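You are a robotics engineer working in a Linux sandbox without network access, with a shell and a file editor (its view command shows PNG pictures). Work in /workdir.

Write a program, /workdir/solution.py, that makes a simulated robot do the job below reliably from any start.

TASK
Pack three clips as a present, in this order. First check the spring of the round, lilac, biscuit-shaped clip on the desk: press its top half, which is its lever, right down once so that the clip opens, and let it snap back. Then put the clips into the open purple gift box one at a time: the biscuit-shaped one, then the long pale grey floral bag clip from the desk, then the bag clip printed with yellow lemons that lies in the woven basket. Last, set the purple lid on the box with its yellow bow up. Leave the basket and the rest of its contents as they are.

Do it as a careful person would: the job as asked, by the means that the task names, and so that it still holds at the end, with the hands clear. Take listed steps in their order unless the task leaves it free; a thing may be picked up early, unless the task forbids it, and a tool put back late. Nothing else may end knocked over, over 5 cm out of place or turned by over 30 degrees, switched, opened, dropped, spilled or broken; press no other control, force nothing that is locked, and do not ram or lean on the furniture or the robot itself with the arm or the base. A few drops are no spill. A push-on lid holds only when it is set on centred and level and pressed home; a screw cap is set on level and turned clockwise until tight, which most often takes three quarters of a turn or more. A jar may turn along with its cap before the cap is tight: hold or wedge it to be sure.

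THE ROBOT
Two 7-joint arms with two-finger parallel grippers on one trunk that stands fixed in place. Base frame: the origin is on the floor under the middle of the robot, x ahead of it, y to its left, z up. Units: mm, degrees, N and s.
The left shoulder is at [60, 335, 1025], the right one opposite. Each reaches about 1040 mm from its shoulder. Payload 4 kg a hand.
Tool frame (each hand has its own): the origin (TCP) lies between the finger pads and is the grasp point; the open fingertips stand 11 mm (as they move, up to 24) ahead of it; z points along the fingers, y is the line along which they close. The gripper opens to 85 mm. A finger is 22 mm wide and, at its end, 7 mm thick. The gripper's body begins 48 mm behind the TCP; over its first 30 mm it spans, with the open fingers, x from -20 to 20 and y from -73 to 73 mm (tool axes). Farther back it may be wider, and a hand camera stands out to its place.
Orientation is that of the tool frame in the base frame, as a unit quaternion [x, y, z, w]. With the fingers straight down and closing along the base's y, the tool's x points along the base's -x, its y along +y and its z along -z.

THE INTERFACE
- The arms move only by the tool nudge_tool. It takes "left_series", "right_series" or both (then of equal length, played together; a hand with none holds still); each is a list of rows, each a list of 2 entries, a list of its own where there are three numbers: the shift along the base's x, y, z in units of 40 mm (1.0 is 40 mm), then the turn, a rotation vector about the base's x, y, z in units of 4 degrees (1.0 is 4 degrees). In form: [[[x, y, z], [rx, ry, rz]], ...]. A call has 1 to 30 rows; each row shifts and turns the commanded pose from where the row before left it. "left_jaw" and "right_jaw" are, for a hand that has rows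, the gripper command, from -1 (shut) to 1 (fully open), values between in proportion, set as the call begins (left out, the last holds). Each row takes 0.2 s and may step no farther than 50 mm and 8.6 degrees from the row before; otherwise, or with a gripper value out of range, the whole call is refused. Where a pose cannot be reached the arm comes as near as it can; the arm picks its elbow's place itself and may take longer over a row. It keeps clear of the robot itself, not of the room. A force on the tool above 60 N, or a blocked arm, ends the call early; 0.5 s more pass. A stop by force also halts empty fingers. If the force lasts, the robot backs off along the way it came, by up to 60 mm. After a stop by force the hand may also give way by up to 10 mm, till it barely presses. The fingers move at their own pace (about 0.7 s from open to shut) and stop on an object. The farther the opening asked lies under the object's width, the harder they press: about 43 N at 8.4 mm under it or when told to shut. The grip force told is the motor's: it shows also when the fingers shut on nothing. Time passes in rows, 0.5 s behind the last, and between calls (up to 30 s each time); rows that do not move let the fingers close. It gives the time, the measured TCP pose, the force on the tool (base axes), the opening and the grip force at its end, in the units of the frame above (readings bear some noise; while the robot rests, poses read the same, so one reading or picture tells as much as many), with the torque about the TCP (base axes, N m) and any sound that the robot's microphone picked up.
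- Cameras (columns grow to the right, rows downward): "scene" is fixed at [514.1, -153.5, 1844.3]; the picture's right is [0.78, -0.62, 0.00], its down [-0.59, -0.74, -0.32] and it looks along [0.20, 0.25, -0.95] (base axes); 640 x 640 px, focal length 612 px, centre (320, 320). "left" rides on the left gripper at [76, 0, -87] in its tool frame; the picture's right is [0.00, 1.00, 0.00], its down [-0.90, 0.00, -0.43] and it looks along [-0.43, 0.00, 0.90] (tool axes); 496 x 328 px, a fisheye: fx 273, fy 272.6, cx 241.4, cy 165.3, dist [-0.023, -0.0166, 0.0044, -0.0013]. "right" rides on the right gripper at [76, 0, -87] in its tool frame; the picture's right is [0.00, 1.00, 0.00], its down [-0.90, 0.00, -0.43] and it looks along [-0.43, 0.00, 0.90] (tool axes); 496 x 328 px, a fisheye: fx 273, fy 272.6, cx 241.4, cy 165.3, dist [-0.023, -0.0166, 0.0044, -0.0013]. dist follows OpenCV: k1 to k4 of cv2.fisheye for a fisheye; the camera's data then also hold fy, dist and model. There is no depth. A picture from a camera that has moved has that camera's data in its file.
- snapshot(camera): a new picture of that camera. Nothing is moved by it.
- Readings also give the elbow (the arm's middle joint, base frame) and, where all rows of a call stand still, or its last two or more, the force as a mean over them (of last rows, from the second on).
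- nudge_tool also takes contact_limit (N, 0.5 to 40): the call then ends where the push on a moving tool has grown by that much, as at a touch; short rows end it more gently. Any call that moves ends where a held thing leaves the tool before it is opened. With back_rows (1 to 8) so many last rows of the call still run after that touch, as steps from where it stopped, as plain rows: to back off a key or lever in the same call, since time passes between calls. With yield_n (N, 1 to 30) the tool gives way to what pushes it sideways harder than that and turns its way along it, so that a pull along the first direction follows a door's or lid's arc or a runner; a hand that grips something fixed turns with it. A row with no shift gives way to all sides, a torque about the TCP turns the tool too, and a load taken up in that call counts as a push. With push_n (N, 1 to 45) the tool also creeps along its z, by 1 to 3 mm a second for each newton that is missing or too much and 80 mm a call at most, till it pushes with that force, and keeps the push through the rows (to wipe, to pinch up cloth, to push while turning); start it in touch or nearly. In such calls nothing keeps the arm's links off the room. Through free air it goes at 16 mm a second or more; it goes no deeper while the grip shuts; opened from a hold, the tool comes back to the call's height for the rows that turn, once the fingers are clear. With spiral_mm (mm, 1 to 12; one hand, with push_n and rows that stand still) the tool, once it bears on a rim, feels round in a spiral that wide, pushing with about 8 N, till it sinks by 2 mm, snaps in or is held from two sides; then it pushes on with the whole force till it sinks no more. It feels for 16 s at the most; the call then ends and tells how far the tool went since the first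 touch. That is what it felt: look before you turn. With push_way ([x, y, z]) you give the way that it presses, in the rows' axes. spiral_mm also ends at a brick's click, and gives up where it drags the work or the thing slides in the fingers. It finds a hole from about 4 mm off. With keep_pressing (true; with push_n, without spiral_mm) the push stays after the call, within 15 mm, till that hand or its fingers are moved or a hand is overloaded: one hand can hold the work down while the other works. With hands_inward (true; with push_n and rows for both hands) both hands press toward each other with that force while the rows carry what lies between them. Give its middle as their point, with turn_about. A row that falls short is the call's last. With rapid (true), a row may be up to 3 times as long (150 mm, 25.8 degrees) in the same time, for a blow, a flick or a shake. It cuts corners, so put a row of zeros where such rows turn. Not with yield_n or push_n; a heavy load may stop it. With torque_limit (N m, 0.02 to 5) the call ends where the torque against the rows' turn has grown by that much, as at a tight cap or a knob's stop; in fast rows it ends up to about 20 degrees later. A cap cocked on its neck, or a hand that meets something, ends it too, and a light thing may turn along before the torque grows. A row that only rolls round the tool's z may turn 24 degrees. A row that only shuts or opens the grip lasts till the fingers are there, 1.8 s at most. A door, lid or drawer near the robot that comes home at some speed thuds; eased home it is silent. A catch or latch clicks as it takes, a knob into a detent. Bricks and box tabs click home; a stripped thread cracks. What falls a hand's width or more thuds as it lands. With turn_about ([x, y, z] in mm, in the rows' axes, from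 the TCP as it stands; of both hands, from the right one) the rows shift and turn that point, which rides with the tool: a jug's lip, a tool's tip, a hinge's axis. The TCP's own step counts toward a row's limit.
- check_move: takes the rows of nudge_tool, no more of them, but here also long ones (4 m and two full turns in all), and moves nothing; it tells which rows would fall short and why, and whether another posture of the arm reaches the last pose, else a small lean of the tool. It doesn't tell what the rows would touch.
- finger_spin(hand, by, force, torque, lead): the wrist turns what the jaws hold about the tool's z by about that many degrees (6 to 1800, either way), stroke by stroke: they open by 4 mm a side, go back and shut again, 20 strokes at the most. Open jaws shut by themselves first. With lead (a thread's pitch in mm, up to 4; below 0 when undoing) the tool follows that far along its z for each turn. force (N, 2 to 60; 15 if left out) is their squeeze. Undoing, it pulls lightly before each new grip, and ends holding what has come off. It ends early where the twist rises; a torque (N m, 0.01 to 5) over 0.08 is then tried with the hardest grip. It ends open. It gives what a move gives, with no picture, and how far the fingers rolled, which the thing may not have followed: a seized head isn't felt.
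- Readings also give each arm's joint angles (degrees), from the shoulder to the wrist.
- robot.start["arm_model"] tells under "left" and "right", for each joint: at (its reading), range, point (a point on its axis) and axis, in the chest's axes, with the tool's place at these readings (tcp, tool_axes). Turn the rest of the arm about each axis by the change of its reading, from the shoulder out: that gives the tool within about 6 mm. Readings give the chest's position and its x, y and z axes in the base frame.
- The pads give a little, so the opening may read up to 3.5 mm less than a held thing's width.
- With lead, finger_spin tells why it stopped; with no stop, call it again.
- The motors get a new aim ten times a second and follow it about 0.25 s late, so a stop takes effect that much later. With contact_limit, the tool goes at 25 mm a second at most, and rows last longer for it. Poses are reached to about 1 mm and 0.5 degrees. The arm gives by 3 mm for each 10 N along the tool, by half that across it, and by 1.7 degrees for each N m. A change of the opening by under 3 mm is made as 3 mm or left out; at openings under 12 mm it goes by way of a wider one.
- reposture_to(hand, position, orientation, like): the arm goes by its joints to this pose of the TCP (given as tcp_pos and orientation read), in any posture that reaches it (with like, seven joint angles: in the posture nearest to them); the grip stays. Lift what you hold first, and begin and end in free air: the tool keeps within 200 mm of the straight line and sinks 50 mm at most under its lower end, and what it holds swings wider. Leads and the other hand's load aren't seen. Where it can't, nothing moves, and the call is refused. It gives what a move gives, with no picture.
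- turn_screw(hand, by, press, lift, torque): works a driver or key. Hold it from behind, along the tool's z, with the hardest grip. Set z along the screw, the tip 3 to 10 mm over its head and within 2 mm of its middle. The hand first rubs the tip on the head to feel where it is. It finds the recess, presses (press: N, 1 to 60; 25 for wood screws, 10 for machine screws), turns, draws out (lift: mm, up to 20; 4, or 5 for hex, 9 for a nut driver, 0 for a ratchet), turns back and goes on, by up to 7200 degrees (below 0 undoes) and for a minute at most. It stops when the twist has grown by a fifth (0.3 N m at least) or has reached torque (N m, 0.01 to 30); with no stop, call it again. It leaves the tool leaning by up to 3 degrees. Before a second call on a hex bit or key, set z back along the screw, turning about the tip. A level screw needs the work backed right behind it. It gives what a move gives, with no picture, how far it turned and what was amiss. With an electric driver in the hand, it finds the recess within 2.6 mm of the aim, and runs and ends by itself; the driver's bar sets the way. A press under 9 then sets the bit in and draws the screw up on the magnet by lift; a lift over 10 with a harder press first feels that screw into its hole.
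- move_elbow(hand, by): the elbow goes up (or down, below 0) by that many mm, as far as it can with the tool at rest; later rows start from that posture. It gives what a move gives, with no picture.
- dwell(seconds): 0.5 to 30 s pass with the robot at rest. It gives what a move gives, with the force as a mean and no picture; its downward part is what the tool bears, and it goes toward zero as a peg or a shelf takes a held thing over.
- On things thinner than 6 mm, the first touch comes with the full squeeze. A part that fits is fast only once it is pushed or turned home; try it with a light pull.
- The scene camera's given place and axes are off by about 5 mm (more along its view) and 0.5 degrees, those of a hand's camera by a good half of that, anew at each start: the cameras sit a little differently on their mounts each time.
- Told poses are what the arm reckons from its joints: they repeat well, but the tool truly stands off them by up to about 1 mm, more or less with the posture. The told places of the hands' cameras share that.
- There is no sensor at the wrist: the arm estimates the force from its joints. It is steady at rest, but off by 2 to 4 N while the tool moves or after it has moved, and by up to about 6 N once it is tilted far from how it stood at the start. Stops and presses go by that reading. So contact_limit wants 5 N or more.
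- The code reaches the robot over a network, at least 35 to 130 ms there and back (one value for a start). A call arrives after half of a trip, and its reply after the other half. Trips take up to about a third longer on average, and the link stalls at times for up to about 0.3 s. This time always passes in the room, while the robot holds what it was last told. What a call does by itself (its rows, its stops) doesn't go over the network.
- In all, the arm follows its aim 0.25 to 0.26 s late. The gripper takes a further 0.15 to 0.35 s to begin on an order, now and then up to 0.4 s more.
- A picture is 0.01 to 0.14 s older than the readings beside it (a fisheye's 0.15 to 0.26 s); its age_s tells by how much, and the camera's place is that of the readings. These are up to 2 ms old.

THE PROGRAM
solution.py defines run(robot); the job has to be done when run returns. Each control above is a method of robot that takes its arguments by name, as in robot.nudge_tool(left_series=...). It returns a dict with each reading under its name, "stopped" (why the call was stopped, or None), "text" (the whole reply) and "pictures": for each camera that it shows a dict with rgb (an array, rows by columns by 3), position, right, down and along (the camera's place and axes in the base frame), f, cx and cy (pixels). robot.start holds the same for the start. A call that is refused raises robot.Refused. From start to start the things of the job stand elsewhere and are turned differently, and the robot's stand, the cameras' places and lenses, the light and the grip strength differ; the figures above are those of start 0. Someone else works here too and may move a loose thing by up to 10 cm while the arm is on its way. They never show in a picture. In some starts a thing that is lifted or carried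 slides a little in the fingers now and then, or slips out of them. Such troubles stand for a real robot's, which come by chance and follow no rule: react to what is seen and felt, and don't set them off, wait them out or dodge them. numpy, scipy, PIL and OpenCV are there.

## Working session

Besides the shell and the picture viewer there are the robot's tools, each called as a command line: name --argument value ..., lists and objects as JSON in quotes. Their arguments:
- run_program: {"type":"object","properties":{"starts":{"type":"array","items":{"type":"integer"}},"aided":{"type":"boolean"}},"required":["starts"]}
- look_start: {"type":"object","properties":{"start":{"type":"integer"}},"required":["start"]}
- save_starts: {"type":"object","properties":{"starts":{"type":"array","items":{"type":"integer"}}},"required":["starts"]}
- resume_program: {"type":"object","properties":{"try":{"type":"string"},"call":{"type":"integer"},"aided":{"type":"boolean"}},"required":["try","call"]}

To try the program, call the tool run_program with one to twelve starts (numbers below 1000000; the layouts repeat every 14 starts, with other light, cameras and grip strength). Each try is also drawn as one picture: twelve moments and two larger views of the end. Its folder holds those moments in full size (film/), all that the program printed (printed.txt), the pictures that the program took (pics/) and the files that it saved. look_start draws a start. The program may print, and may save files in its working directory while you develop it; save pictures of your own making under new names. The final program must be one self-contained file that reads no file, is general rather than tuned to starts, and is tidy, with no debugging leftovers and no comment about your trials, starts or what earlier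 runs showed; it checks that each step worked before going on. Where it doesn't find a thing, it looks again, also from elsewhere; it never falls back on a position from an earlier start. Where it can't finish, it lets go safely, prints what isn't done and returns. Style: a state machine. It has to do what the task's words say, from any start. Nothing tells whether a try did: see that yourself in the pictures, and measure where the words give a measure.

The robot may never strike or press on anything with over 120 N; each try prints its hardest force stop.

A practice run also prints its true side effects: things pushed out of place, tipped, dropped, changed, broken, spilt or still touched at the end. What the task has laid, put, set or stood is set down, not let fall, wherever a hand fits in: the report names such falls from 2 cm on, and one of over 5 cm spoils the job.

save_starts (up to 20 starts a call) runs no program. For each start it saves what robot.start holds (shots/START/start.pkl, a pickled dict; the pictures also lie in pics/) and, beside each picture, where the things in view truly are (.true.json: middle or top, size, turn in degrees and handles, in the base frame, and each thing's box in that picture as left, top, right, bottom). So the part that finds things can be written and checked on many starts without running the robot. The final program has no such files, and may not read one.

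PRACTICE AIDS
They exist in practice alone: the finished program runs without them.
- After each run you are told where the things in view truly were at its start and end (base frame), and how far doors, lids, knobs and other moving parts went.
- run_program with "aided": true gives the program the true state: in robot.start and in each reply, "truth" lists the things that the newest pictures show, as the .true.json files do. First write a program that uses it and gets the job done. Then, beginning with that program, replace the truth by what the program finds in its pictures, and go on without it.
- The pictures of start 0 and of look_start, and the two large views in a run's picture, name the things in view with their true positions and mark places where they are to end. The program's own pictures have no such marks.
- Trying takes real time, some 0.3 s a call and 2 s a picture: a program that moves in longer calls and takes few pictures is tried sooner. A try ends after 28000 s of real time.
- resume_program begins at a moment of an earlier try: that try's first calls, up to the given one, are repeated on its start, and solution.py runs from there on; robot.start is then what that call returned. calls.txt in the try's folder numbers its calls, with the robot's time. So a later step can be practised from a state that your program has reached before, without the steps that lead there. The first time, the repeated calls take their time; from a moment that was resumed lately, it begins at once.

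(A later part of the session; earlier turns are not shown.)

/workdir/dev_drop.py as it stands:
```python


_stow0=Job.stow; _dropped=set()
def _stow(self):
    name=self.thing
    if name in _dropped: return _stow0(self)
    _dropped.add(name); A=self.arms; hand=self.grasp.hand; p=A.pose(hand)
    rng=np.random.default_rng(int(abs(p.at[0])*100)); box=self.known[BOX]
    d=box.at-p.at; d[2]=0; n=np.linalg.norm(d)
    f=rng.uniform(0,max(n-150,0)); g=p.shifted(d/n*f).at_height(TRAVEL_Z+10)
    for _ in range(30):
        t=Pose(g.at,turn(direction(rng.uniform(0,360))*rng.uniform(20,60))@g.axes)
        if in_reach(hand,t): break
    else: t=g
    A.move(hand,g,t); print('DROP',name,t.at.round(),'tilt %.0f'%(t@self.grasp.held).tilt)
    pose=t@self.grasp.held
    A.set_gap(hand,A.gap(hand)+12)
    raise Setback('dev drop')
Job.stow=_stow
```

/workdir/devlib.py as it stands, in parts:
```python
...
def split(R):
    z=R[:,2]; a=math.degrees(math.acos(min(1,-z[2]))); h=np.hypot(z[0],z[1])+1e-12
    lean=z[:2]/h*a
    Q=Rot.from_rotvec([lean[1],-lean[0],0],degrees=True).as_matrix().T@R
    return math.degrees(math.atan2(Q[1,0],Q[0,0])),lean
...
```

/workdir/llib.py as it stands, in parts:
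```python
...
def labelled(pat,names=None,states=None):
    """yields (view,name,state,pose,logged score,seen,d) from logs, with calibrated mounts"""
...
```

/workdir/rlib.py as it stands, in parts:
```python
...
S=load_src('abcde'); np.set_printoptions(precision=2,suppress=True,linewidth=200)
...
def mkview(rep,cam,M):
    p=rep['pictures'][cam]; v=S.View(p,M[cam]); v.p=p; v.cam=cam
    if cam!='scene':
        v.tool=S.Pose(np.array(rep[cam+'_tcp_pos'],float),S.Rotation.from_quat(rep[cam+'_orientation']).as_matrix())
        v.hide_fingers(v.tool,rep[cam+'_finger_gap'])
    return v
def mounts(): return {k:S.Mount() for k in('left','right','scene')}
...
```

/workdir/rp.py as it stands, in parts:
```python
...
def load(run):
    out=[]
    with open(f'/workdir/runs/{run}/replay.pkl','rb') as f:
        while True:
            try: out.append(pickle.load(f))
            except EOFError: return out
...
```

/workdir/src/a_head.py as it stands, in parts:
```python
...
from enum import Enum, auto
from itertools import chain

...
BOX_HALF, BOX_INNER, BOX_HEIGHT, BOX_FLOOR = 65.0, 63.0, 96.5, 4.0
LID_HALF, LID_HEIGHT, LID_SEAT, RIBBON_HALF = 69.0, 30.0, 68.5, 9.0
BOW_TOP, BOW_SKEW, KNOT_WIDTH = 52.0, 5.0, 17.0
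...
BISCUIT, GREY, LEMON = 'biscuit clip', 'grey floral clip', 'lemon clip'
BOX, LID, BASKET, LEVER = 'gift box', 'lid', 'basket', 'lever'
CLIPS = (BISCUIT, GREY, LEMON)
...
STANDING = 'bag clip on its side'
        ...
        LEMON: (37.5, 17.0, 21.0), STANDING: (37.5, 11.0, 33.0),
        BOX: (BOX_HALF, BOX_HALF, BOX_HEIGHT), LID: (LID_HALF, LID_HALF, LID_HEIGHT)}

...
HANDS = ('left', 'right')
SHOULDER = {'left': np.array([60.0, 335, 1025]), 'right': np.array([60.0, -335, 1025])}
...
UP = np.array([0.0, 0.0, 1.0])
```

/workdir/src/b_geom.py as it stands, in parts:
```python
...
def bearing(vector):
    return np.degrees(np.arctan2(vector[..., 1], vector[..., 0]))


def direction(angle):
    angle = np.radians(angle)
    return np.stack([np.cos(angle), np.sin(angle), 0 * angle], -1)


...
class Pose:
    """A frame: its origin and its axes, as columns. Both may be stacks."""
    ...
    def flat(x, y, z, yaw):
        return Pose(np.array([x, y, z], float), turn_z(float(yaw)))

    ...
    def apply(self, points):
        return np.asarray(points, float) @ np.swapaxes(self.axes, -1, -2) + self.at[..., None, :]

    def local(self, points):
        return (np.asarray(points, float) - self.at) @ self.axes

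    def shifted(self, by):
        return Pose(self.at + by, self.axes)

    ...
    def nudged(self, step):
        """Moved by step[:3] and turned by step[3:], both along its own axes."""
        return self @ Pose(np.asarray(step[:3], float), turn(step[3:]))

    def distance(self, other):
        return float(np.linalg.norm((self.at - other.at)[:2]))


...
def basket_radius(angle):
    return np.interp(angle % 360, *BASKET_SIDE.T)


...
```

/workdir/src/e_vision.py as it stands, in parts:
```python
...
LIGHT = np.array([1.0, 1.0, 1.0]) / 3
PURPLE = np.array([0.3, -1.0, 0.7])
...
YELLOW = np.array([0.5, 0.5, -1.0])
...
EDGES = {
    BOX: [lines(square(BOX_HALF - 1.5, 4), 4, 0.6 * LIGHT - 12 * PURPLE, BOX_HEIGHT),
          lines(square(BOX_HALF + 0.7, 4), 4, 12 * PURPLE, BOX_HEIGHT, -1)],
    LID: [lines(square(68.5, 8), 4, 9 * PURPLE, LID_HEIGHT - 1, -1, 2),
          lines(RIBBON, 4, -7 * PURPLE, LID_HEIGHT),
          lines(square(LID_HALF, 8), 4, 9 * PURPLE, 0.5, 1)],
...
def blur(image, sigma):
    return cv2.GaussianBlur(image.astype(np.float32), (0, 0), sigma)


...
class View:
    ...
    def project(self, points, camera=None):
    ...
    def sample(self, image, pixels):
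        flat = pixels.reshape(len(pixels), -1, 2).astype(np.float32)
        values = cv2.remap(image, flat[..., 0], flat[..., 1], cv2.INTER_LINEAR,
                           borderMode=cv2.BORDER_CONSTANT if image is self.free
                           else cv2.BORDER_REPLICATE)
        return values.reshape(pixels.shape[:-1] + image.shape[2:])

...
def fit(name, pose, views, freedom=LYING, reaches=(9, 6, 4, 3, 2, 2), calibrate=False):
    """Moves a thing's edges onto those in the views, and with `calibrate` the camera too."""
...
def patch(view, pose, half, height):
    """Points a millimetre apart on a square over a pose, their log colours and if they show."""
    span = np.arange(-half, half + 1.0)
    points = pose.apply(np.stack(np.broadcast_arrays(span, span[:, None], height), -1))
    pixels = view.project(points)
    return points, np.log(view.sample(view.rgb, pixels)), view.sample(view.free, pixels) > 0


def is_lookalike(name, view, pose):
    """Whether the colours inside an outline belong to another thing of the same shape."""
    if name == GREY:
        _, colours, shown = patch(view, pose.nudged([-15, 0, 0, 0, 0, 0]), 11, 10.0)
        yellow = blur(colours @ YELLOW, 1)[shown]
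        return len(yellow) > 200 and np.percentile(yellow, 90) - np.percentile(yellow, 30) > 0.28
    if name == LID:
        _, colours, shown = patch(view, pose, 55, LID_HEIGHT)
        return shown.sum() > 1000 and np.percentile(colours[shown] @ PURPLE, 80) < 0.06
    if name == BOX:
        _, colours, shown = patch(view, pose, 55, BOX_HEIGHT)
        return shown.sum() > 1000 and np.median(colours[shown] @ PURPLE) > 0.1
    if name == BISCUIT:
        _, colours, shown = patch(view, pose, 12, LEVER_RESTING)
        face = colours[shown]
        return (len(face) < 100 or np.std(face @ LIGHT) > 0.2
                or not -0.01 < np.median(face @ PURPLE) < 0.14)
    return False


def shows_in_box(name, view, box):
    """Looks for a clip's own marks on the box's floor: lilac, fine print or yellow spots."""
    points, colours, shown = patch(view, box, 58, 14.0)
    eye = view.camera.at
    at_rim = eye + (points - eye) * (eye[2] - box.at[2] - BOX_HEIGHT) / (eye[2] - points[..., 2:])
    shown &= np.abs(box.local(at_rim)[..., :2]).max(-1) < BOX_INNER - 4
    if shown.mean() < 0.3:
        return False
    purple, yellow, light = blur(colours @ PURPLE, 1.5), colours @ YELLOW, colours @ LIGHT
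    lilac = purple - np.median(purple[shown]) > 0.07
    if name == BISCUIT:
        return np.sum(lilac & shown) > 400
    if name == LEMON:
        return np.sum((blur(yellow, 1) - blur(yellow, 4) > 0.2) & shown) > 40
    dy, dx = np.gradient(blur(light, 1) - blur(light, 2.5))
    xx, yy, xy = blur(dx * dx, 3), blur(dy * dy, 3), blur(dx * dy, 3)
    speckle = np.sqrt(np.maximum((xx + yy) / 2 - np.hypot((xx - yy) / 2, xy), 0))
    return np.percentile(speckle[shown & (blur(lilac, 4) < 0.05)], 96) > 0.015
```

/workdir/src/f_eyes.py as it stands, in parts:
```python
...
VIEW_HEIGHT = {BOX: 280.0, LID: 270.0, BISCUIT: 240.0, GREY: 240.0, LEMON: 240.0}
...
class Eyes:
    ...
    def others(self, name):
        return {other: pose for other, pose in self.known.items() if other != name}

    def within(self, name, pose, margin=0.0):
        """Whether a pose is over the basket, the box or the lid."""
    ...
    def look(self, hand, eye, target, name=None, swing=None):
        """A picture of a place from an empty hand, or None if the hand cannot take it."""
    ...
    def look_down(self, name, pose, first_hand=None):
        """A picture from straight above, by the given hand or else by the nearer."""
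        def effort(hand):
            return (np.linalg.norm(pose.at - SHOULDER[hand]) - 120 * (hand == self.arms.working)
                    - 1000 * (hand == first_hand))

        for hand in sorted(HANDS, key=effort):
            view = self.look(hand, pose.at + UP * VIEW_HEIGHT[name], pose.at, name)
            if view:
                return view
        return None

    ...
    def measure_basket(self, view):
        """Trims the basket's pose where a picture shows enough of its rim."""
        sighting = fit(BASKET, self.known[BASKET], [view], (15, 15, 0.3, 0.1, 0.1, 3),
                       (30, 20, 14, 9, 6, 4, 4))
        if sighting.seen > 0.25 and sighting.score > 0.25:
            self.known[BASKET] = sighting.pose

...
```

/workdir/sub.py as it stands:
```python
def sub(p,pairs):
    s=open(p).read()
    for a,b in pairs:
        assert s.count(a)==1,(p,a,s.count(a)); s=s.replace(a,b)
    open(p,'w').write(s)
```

View /workdir/tmp/rp.png

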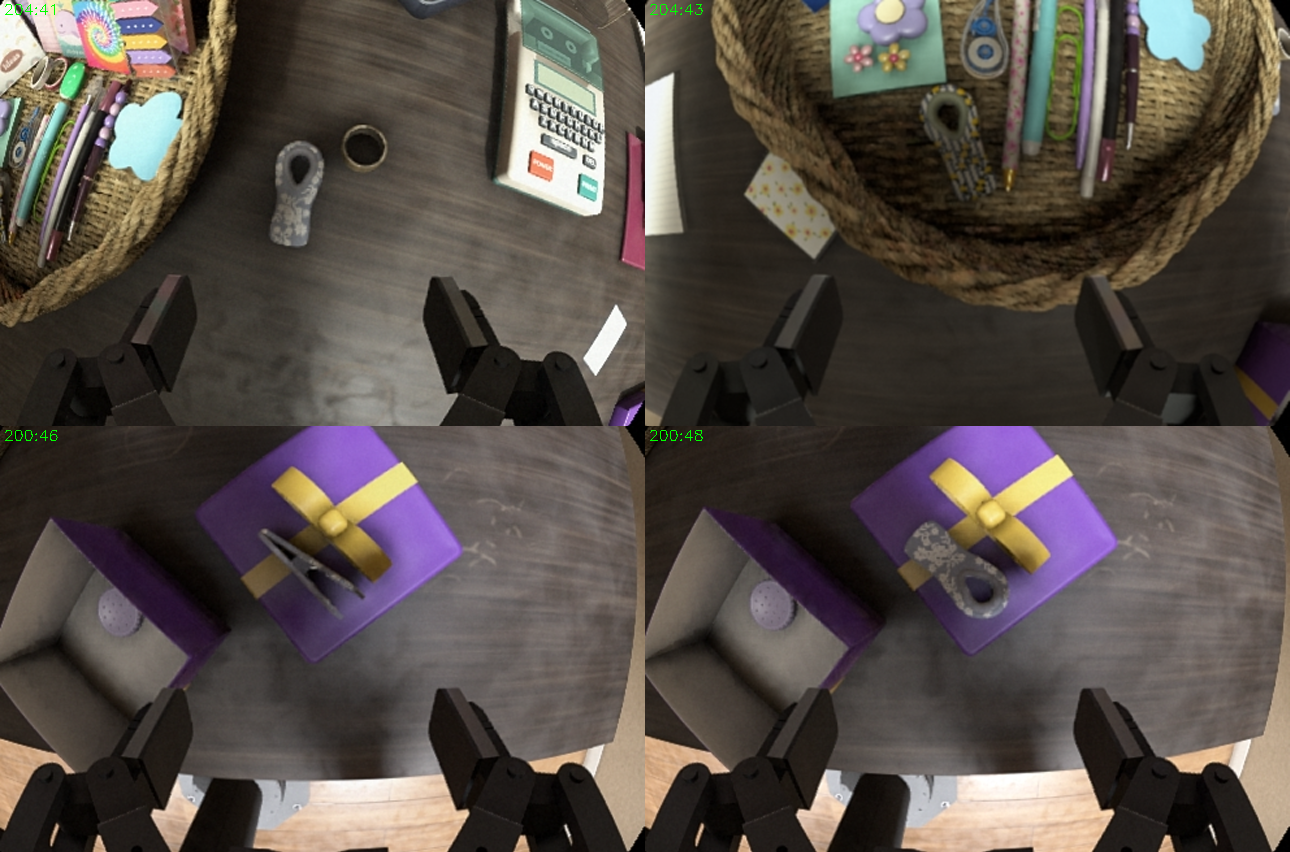

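```bash
cd /workdir && cat > tmp/e.py <<'E'
from sub import sub
sub('src/a_head.py',[("BOX, LID, BASKET, LEVER = 'gift box', 'lid', 'basket', 'lever'","BOX, LID, BOW, BASKET, LEVER = 'gift box', 'lid', 'bow', 'basket', 'lever'"),
("""        BOX: (BOX_HALF, BOX_HALF, BOX_HEIGHT), LID: (LID_HALF, LID_HALF, LID_HEIGHT)}""",
"""        BOX: (BOX_HALF, BOX_HALF, BOX_HEIGHT), LID: (LID_HALF, LID_HALF, LID_HEIGHT),
        BOW: (50.0, 12.0, BOW_TOP)}""")])
sub('src/f_eyes.py',[("""        return {other: pose for other, pose in self.known.items() if other != name}
""","""        \"\"\"What is in the way at a thing; of a lid that it lies on, only the bow.\"\"\"
        on_lid = self.within(LID, self.known[name])
        return {BOW if other == LID and on_lid else other: pose
                for other, pose in self.known.items() if other != name}
"""),
("""        \"\"\"A picture from straight above, by the given hand or else by the nearer.\"\"\"
""","""        \"\"\"A picture from as nearly straight above as the given hand, or else the nearer, gets.\"\"\"
"""),
("""        for hand in sorted(HANDS, key=effort):
            view = self.look(hand, pose.at + UP * VIEW_HEIGHT[name], pose.at, name)
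""","""        for short, hand in product((0, 50, 100), sorted(HANDS, key=effort)):
            back = short * direction(bearing(SHOULDER[hand] - pose.at))
            view = self.look(hand, pose.at + back + UP * VIEW_HEIGHT[name], pose.at, name)
""")])
sub('src/a_head.py',[("from itertools import chain","from itertools import chain, product")])
E
PYTHONPATH=. python tmp/e.py
cat > t_st.py <<'E'
from rlib import *
import re
def views(run):
    out=[None]; last=None; M=mounts()
    for k,r in rp.load(run):
        if k=='snapshot':
            cam=list(r['pictures'])[0]; out.append(mkview({**last,**r},cam,M))
        else: last=r
    return out
for run in ['017_start205']+[f'018_start{s}' for s in range(200,206)]:
    try: V=views(run); L=open(f'runs/{run}/log.txt').read().split('\n')
    except Exception as e: print(run,e); continue
    n=0
    for l in L:
        m=re.match(r'\s+snap (\d+)',l)
        if m: n=int(m[1])
        m=re.match(r'\s+find bag clip on its side \((\S+) (\S+) (\S+) y(\S+) .* (\S+)/(\S+)',l)
        if m and float(m[5])>0.6:
            p=S.Pose.flat(*map(float,m.groups()[:4])); v=V[n]
            s=S.fit(S.STANDING,p,[v]); p=s.pose
            e=S.EDGES[S.STANDING][0]; pts=p.apply(e.points-1.7*e.normals)
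            c=np.log(v.sample(v.rgb,v.project(pts)[:,None]))[:,0]
            print(run,n,p.at.round(),m[5],'%.2f'%s.score,'yel %.2f sd %.2f light sd %.2f'%(np.median(c@S.YELLOW),np.std(c@S.YELLOW),np.std(c@S.LIGHT)))
E
python t_st.py
```

```text
017_start205 [Errno 2] No such file or directory: 'runs/017_start205/log.txt'
018_start200 37 [883. 249. 769.] 0.64 0.64 yel 0.08 sd 0.05 light sd 0.32
018_start200 38 [888. 251. 769.] 0.65 0.65 yel 0.07 sd 0.08 light sd 0.34
018_start200 39 [907. 180. 769.] 0.66 0.62 yel 0.06 sd 0.08 light sd 0.63
018_start200 40 [906. 176. 769.] 0.66 0.66 yel 0.06 sd 0.09 light sd 0.69
018_start200 41 [894. 251. 769.] 0.66 0.64 yel 0.06 sd 0.13 light sd 0.27
018_start200 45 [ 641. -229.  790.] 0.90 0.88 yel -0.12 sd 0.04 light sd 0.11
018_start200 46 [ 639. -229.  790.] 0.78 0.70 yel 0.00 sd 0.08 light sd 0.15
018_start201 54 [973. 446. 769.] 0.71 0.67 yel 0.32 sd 0.08 light sd 0.29
018_start201 56 [858. 179. 769.] 0.71 0.68 yel 0.06 sd 0.13 light sd 0.51
018_start201 57 [909. 245. 769.] 0.65 0.36 yel 0.07 sd 0.18 light sd 0.35
018_start201 75 [898. 250. 769.] 0.63 0.62 yel 0.03 sd 0.16 light sd 0.28
018_start201 76 [777. 269. 760.] 0.62 0.61 yel 0.39 sd 0.04 light sd 0.25
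018_start202 47 [949. 249. 769.] 0.68 0.39 yel 0.15 sd 0.14 light sd 0.19
018_start202 48 [951. 255. 769.] 0.70 0.69 yel 0.13 sd 0.16 light sd 0.19
018_start204 37 [981.  76. 760.] 0.68 0.63 yel 0.42 sd 0.08 light sd 0.22
018_start204 41 [980.  75. 760.] 0.69 0.66 yel 0.42 sd 0.07 light sd 0.19
018_start204 43 [883. 249. 769.] 0.65 0.65 yel 0.12 sd 0.06 light sd 0.27
018_start204 45 [885. 250. 769.] 0.65 0.65 yel 0.12 sd 0.05 light sd 0.27
018_start204 46 [888. 251. 769.] 0.64 0.66 yel 0.11 sd 0.05 light sd 0.26
018_start204 55 [885. 249. 769.] 0.61 0.65 yel 0.12 sd 0.05 light sd 0.25
018_start204 69 [978.  74. 760.] 0.66 0.64 yel 0.42 sd 0.07 light sd 0.17
018_start204 71 [882. 250. 769.] 0.64 0.65 yel 0.11 sd 0.05 light sd 0.27
018_start204 72 [888. 251. 769.] 0.62 0.64 yel 0.12 sd 0.05 light sd 0.26
018_start204 81 [886. 249. 769.] 0.62 0.65 yel 0.12 sd 0.05 light sd 0.28
018_start204 98 [978.  74. 760.] 0.64 0.62 yel 0.42 sd 0.06 light sd 0.17
018_start204 100 [885. 250. 769.] 0.66 0.66 yel 0.12 sd 0.06 light sd 0.30
018_start204 101 [899. 186. 769.] 0.63 0.63 yel 0.09 sd 0.09 light sd 0.69
018_start204 102 [884. 249. 769.] 0.62 0.66 yel 0.11 sd 0.06 light sd 0.26
018_start204 103 [888. 251. 769.] 0.62 0.65 yel 0.11 sd 0.05 light sd 0.24
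018_start204 104 [944.  55. 760.] 0.69 0.67 yel 0.39 sd 0.06 light sd 0.48
018_start204 112 [885. 249. 769.] 0.64 0.64 yel 0.13 sd 0.05 light sd 0.27
018_start204 120 [820. 288. 760.] 0.61 0.60 yel 0.21 sd 0.18 light sd 0.21
```

```bash
cd /workdir && cat llib.py; cat t_e3.py | head -40
```

```text
from rlib import *
import rlib,re
def labelled(pat,names=None,states=None):
    """yields (view,name,state,pose,logged score,seen,d) from logs, with calibrated mounts"""
    for run in sorted(sum((glob.glob(f'runs/{p}_*') for p in pat.split(',')),[])):
        try: L=open(run+'/log.txt').read().split('\n')
        except OSError: continue
        if not any(l.startswith('Done') for l in L): continue
        M=mounts(); V=[None]; last=None; s=run.split('start')[1]
        for k,r in rp.load(run.split('/')[-1]):
            if k=='snapshot': V.append(({**last,**r},list(r['pictures'])[0]))
            else: last=r
        def view(n):
            v=mkview(*V[n],M); v.id=f'{s}:{n}'; return v
        st='';n=0;recent=[]
        for i,l in enumerate(L):
            m=re.match(r'([A-Z_]+) \[',l)
            if m: st=m[1]
            m=re.match(r'\s+snap (\d+) (\w+)',l)
            if m: n=int(m[1]); recent.append((n,m[2]))
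            m=re.match(r'\s+(find|fit \w+) ([a-z ]+) \((\S+) (\S+) (\S+) y(\S+) t(\S+)\) d([\d.]+) ([\d.]+)/([\d.]+)',l)
            if not m: continue
            pose=S.Pose.flat(*map(float,m.group(3,4,5,6)))
            if m[1]=='fit calibrate':
                if L[i-1].startswith('      fit calibrate'): continue
                ns=[a for a,c in recent[-3:] if c==recent[-1][1]]
                S.fit(S.BOX,pose,[view(a) for a in ns],reaches=(12,9,6,4,3,2,2,2),calibrate=True); continue
            if m[1] not in('find','fit cap') or (names and m[2] not in names) or (states and st not in states): continue
            if m[2]=='lid' and L[i+1].startswith('      find lid'): continue
            yield view(n),m[2],st,pose,float(m[9]),float(m[10]),float(m[8])
from llib import *
D=list(labelled('014,016',None,['FIND','PICK']))
def spots(v,p):
    _,c,sh=S.patch(v,p.nudged([-15,0,0,0,0,0]),11,10.)
    y=S.blur(c@S.YELLOW,1); return float(np.percentile(y,90)-np.percentile(y,30))
for n in (S.GREY,S.LEMON):
    R=sorted((round(spots(v,p),2),v.id) for v,m,st,p,sc,se,d in D if m==n and sc>.5 and se>.8); print(n,len(R),R[:5],R[-9:])
F='flip'; S.MAP_CELL[F]=1.5; S.CLIPS+=(F,)
t=S.Pose.flat(788,-33,760,142)
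for a,b in [(5,0),(3,4)]:
    S.EDGES[F]=S.COARSE_EDGES[F]=S.bag_clip(a*S.LIGHT+b*S.COOL,-a*S.LIGHT); R=[]
    for v,m,st,p,*_ in D:
        if v.id.startswith('202:') and m==S.LEMON and int(v.id[4:])>42 and np.linalg.norm((v.camera.at-t.at)[:2])<200:
            s=S.find(F,v,t.nudged([20,20,0,0,0,20]),100); R.append((v.id,round(float(s.clarity),2),round(s.pose.distance(t))))
    print(a,b,R[:6])
out=[]
for v,m,st,p,*_ in D:
    if v.id in('127:11','130:15','203:45','201:31'):
        s=int(v.id[:3]); T=truth({127:1,130:4,203:7,201:5}[s]+112)if 0 else None
        lem={127:(780,333),130:(830,283),203:(780,333),201:(830,283)}[s]
        b=S.Pose.flat(lem[0]+125,lem[1]-48,760,0)
        i=draw(v,[],sc=1.5)
        for dz,dr,col in((63,0,(0,0,255)),(0,-16.5,(0,255,0)),(0,0,(255,128,0))):
            P=np.array([(S.basket_radius(a)+dr)*S.direction(float(a))+[0,0,dz] for a in range(60,320,3)])
            for u in v.project(b.apply(P))*1.5: cv2.circle(i,tuple(np.round(u).astype(int).tolist()),1,col,-1)
        out.append(i)
cv2.imwrite('tmp/rp.png',mont(out,2))
```

```bash
cd /workdir && cat > t_sp.py <<'E'
from llib import *
def feats(v,p):
    _,c,sh=S.patch(v,p.nudged([-15,0,0,0,0,0]),11,10.)
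    y=c@S.YELLOW; out=[]
    for sg in (1,1.6):
        b=S.blur(y,sg); out+= [np.percentile(b,90)-np.percentile(b,30)]
    d=S.blur(y,1.2)-S.blur(y,4); out+=[np.percentile(d,97), np.std(d)]
    _,c,sh=S.patch(v,p.nudged([-15,0,0,0,0,0]),9,10.)
    y=c@S.YELLOW
    d=S.blur(y,1.2)-S.blur(y,4); out+=[np.percentile(d,97), np.std(d)]
    return out
R={S.GREY:[],S.LEMON:[]}
for v,m,st,p,sc,se,d in labelled('013,014,018',[S.GREY,S.LEMON],['FIND','PICK']):
    if sc>.55 and se>.8:
        atlemon=min(np.hypot(p.at[0]-x,p.at[1]-y) for x in(780,830,880) for y in (233,283,333))<6
        if m==S.GREY and p.at[2]>765 and p.at[2]<775 and not atlemon: continue
        if m==S.LEMON and not atlemon: continue
        R[S.LEMON if atlemon else S.GREY].append((feats(v,p),v.id))
for k in range(6):
    for n in R:
        a=sorted((round(float(f[k]),3),i) for f,i in R[n]); print(k,n,len(a),a[-4:] if n==S.GREY else a[:4])
E
python t_sp.py
```

```text
0 grey floral clip 141 [(0.207, '205:29'), (0.212, '135:28'), (0.213, '121:30'), (0.225, '135:23')]
0 lemon clip 92 [(0.198, '204:111'), (0.199, '204:80'), (0.201, '204:54'), (0.242, '125:39')]
1 grey floral clip 141 [(0.192, '205:29'), (0.202, '121:30'), (0.202, '135:28'), (0.218, '135:23')]
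1 lemon clip 92 [(0.142, '204:54'), (0.142, '204:80'), (0.146, '204:111'), (0.174, '125:39')]
2 grey floral clip 141 [(0.054, '205:29'), (0.058, '132:24'), (0.059, '135:28'), (0.061, '121:30')]
2 lemon clip 92 [(0.164, '106:28'), (0.167, '204:80'), (0.17, '204:54'), (0.173, '204:111')]
3 grey floral clip 141 [(0.029, '127:23'), (0.03, '128:25'), (0.034, '132:24'), (0.035, '204:34')]
3 lemon clip 92 [(0.07, '204:54'), (0.07, '204:80'), (0.071, '204:111'), (0.079, '106:28')]
4 grey floral clip 141 [(0.058, '135:23'), (0.059, '132:24'), (0.063, '121:30'), (0.066, '135:28')]
4 lemon clip 92 [(0.137, '204:54'), (0.142, '204:111'), (0.142, '204:80'), (0.156, '106:28')]
5 grey floral clip 141 [(0.031, '128:25'), (0.031, '135:23'), (0.032, '204:34'), (0.035, '132:24')]
5 lemon clip 92 [(0.057, '204:111'), (0.057, '204:54'), (0.058, '204:80'), (0.068, '106:28')]
```

```bash
cd /workdir && cat > tmp/e.py <<'E'
from sub import sub
sub('src/e_vision.py',[("""        yellow = blur(colours @ YELLOW, 1)[shown]
        return len(yellow) > 200 and np.percentile(yellow, 90) - np.percentile(yellow, 30) > 0.28
""","""        return shown.sum() > 200 and np.percentile(yellow_spots(colours)[shown], 97) > 0.12
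    if name == STANDING:
        outline = EDGES[STANDING][0]
        plates = view.project(pose.apply(outline.points - 1.7 * outline.normals))
        return np.median(np.log(view.sample(view.rgb, plates[:, None])) @ YELLOW) > 0.27
"""),
("""def is_lookalike(""","""def yellow_spots(colours):
    return blur(colours @ YELLOW, 1) - blur(colours @ YELLOW, 4)


def is_lookalike("""),
("""    purple, yellow, light = blur(colours @ PURPLE, 1.5), colours @ YELLOW, colours @ LIGHT
""","""    purple, light = blur(colours @ PURPLE, 1.5), colours @ LIGHT
"""),
("np.sum((blur(yellow, 1) - blur(yellow, 4) > 0.2) & shown) > 40","np.sum((yellow_spots(colours) > 0.2) & shown) > 40")])
E
PYTHONPATH=. python tmp/e.py
sed -i 's/d=S.blur(y,1.2)-S.blur(y,4)/d=S.blur(y,1.0)-S.blur(y,4)/' t_sp.py; python t_sp.py | sed -n 5,6p
grep -n "DROP" -A22 runs/018_start201/log.txt | grep -v "^[0-9]*-    [0-9]" | cut -c1-150 | head -10;  grep -c . runs/018_start201/log.txt; grep -E "^(DRAG|DROP|Setback|Done)|drag|measure_basket|box_has_left" runs/018_start20[1235]/log.txt | cut -c6-150
```

```text
2 grey floral clip 141 [(0.058, '202:39'), (0.062, '132:24'), (0.065, '135:28'), (0.066, '121:30')]
2 lemon clip 92 [(0.184, '106:28'), (0.191, '204:54'), (0.192, '204:80'), (0.195, '204:111')]
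77:DROP biscuit clip [658. 123. 925.] tilt 24
79-Setback in STOW: dev drop
80-RECOVER ['biscuit clip']
81-CHECK ['biscuit clip']
83-    snap 18 left
84-      find gift box (602.1 -21.1 759.9 y5.7 t0.0) d0.2 0.83/0.95
85-FIND ['biscuit clip']
87-    snap 19 left
88-      find biscuit clip (695.7 105.5 759.9 y-54.6 t0.0) d27.3 0.96/1.00
89-      fit measure_basket basket (954.5 233.2 760.0 y7.5 t0.0) d9.3 0.27/0.30
470
018_start201/log.txt:      fit measure_basket basket (944.3 241.5 760.0 y5.9 t0.0) d8.0 0.43/0.32
018_start201/log.txt:Done: press the biscuit clip's lever
018_start201/log.txt:      fit measure_basket basket (948.6 240.3 760.0 y6.7 t0.0) d4.5 0.43/0.33
018_start201/log.txt:DROP biscuit clip [658. 123. 925.] tilt 24
018_start201/log.txt:Setback in STOW: dev drop
018_start201/log.txt:      fit measure_basket basket (954.5 233.2 760.0 y7.5 t0.0) d9.3 0.27/0.30
018_start201/log.txt:      fit box_has_left gift box (602.9 -21.5 759.8 y5.3 t0.0) d0.8 0.51/0.35
018_start201/log.txt:Done: put the biscuit clip in the box
018_start201/log.txt:DROP grey floral clip [749. -73. 925.] tilt 45
018_start201/log.txt:Setback in STOW: dev drop
018_start201/log.txt:      fit measure_basket basket (960.2 215.9 760.0 y3.7 t0.0) d18.2 0.37/0.31
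018_start201/log.txt:      fit box_has_left gift box (602.7 -21.6 759.8 y6.0 t0.0) d1.0 0.54/0.46
018_start201/log.txt:Done: put the grey floral clip in the box
018_start201/log.txt:      fit measure_basket basket (953.4 231.5 760.1 y-1.2 t0.0) d17.1 0.45/0.74
018_start201/log.txt:DROP lemon clip [795. 226. 925.] tilt 41
018_start201/log.txt:Setback in STOW: dev drop
018_start201/log.txt:      fit measure_basket basket (953.0 234.3 760.0 y-1.5 t0.0) d2.8 0.50/0.76
018_start201/log.txt:      fit box_has_left gift box (602.4 -21.3 759.8 y5.5 t0.0) d1.5 0.58/0.48
018_start201/log.txt:Done: put the lemon clip in the box
018_start201/log.txt:Done: set the lid on the box
018_start202/log.txt:Done: press the biscuit clip's lever
018_start202/log.txt:DROP biscuit clip [659.  90. 925.] tilt 20
018_start202/log.txt:Setback in STOW: dev drop
018_start202/log.txt:      fit box_has_left gift box (707.5 -167.0 759.8 y72.3 t0.0) d0.1 0.52/0.32
018_start202/log.txt:Done: put the biscuit clip in the box
018_start202/log.txt:Setback in PICK: the fingers did not close on the grey floral clip
018_start202/log.txt:DROP grey floral clip [ 831. -260.  925.] tilt 56
018_start202/log.txt:Setback in STOW: dev drop
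018_start202/log.txt:      fit box_has_left gift box (706.5 -167.0 759.8 y72.0 t0.1) d1.4 0.54/0.38
018_start202/log.txt:Done: put the grey floral clip in the box
018_start202/log.txt:      fit measure_basket basket (1005.0 230.9 760.1 y-1.6 t0.0) d6.5 0.46/0.76
018_start202/log.txt:DROP lemon clip [870. 233. 925.] tilt 55
018_start202/log.txt:Setback in STOW: dev drop
018_start202/log.txt:      fit measure_basket basket (1005.3 232.8 760.3 y0.6 t0.0) d1.9 0.43/0.61
018_start202/log.txt:      fit box_has_left gift box (708.9 -166.4 759.8 y72.7 t0.0) d0.5 0.68/0.52
018_start202/log.txt:Done: put the lemon clip in the box
018_start202/log.txt:Done: set the lid on the box
018_start203/log.txt:Done: press the biscuit clip's lever
018_start203/log.txt:DROP biscuit clip [499.  89. 925.] tilt 57
018_start203/log.txt:Setback in STOW: dev drop
018_start203/log.txt:      fit box_has_left gift box (533.5 -63.2 759.8 y79.7 t0.0) d1.9 0.53/0.35
018_start203/log.txt:Done: put the biscuit clip in the box
018_start203/log.txt:DROP grey floral clip [ 675. -130.  925.] tilt 21
018_start203/log.txt:Setback in STOW: dev drop
018_start203/log.txt:      fit box_has_left gift box (533.9 -63.6 759.9 y80.0 t0.0) d1.9 0.61/0.49
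018_start203/log.txt:Done: put the grey floral clip in the box
018_start203/log.txt:      fit measure_basket basket (903.1 278.9 760.1 y-1.2 t0.0) d18.7 0.41/0.73
018_start203/log.txt:DROP lemon clip [656. 124. 925.] tilt 30
018_start203/log.txt:Setback in STOW: dev drop
018_start203/log.txt:      fit measure_basket basket (898.9 271.4 760.1 y-0.1 t0.0) d8.6 0.45/0.16
018_start203/log.txt:      fit box_has_left gift box (535.2 -63.6 759.9 y79.7 t0.0) d0.7 0.67/0.50
018_start203/log.txt:Done: put the lemon clip in the box
018_start203/log.txt:Done: set the lid on the box
018_start205/log.txt:Done: press the biscuit clip's lever
018_start205/log.txt:DROP biscuit clip [571.  27. 925.] tilt 57
018_start205/log.txt:Setback in STOW: dev drop
018_start205/log.txt:      fit box_has_left gift box (546.4 -127.3 759.7 y74.1 t0.0) d0.8 0.55/0.45
018_start205/log.txt:Done: put the biscuit clip in the box
018_start205/log.txt:DROP grey floral clip [ 763. -197.  925.] tilt 25
018_start205/log.txt:Setback in STOW: dev drop
018_start205/log.txt:      fit box_has_left gift box (544.2 -127.7 759.7 y74.5 t0.0) d0.6 0.61/0.45
018_start205/log.txt:Done: put the grey floral clip in the box
018_start205/log.txt:      fit measure_basket basket (952.6 181.1 760.1 y-1.4 t0.0) d6.7 0.46/0.75
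018_start205/log.txt:DROP lemon clip [724.  91. 925.] tilt 55
018_start205/log.txt:Setback in STOW: dev drop
018_start205/log.txt:      fit measure_basket basket (955.3 182.4 760.1 y-0.7 t0.0) d3.0 0.51/0.42
018_start205/log.txt:      fit box_has_left gift box (544.6 -127.8 759.8 y74.2 t0.0) d0.9 0.60/0.42
018_start205/log.txt:Done: put the lemon clip in the box
018_start205/log.txt:Setback in PICK: the lid has been moved
018_start205/log.txt:Done: set the lid on the box
```

```bash
cd /workdir && cat > t_mb.py <<'E'
from llib import *
import collections
rng=np.random.default_rng(0); R=collections.defaultdict(list)
D=list(labelled('013,014,018',list(S.CLIPS),['FIND']))
lem={}
for v,m,st,p,sc,se,d in D:
    if m==S.LEMON and sc>.5:
        c=min(((x,y) for x in(780,830,880) for y in (233,283,333)),key=lambda c:np.hypot(p.at[0]-c[0],p.at[1]-c[1]))
        if np.hypot(p.at[0]-c[0],p.at[1]-c[1])<5: lem[v.id[:3]]=c
for v,m,st,p,sc,se,d in D:
    if v.id[:3] not in lem or sc<.55 or d>30: continue
    c=lem[v.id[:3]]; b=S.Pose.flat(c[0]+125,c[1]-48,760,0); l=b.local(p.at)
    if np.hypot(*l[:2])>S.basket_radius(S.bearing(l))+80: continue
    near=S.basket_radius(S.bearing(l))*S.direction(S.bearing(l)); u=S.direction(S.bearing(l))
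    for _ in range(3):
        g=b.shifted(np.r_[rng.normal(0,7,2),0])
        for yf in (3,0.1):
            s=S.fit(S.BASKET,g,[v],(15,15,.3,.1,.1,yf),(30,20,14,9,6,4,4))
            if s.seen>.25 and s.score>.25:
                ll=s.pose.local(b.apply(near[None])[0]); e=np.hypot(*ll[:2])-S.basket_radius(S.bearing(ll))
                R[(m==S.LEMON,yf)].append((e,s.pose.distance(b),s.score))
for k,a in R.items():
    a=np.array(a); print(k,len(a),'radial mean %.1f sd %.1f max %.1f; dist mean %.1f max %.1f; score %.2f'%(a[:,0].mean(),a[:,0].std(),abs(a[:,0]).max(),a[:,1].mean(),a[:,1].max(),a[:,2].mean()))
E
python t_mb.py
```

```text
(True, 3) 96 radial mean 0.1 sd 0.8 max 1.9; dist mean 4.5 max 6.6; score 0.47
(True, 0.1) 96 radial mean 0.3 sd 0.8 max 2.1; dist mean 4.0 max 5.8; score 0.45
(False, 3) 47 radial mean -5.0 sd 3.2 max 10.5; dist mean 7.4 max 24.0; score 0.42
(False, 0.1) 46 radial mean -4.7 sd 3.4 max 10.6; dist mean 8.3 max 25.3; score 0.37
```

```bash
cd /workdir && cat > tmp/e.py <<'E'
from sub import sub
sub('src/f_eyes.py',[("""        sighting = fit(BASKET, self.known[BASKET], [view], (15, 15, 0.3, 0.1, 0.1, 3),
                       (30, 20, 14, 9, 6, 4, 4))
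""","""        sighting = fit(BASKET, self.known[BASKET], [view], (15, 15, 0.3, 0.1, 0.1, 0.3),
                       (30, 20, 14, 9, 6, 4, 4))
""")])
E
PYTHONPATH=. python tmp/e.py; cat src/*.py dev_spy.py dev_drop.py > solution.py; python -c "import ast;ast.parse(open('solution.py').read())"
```

```text
(no output)
```

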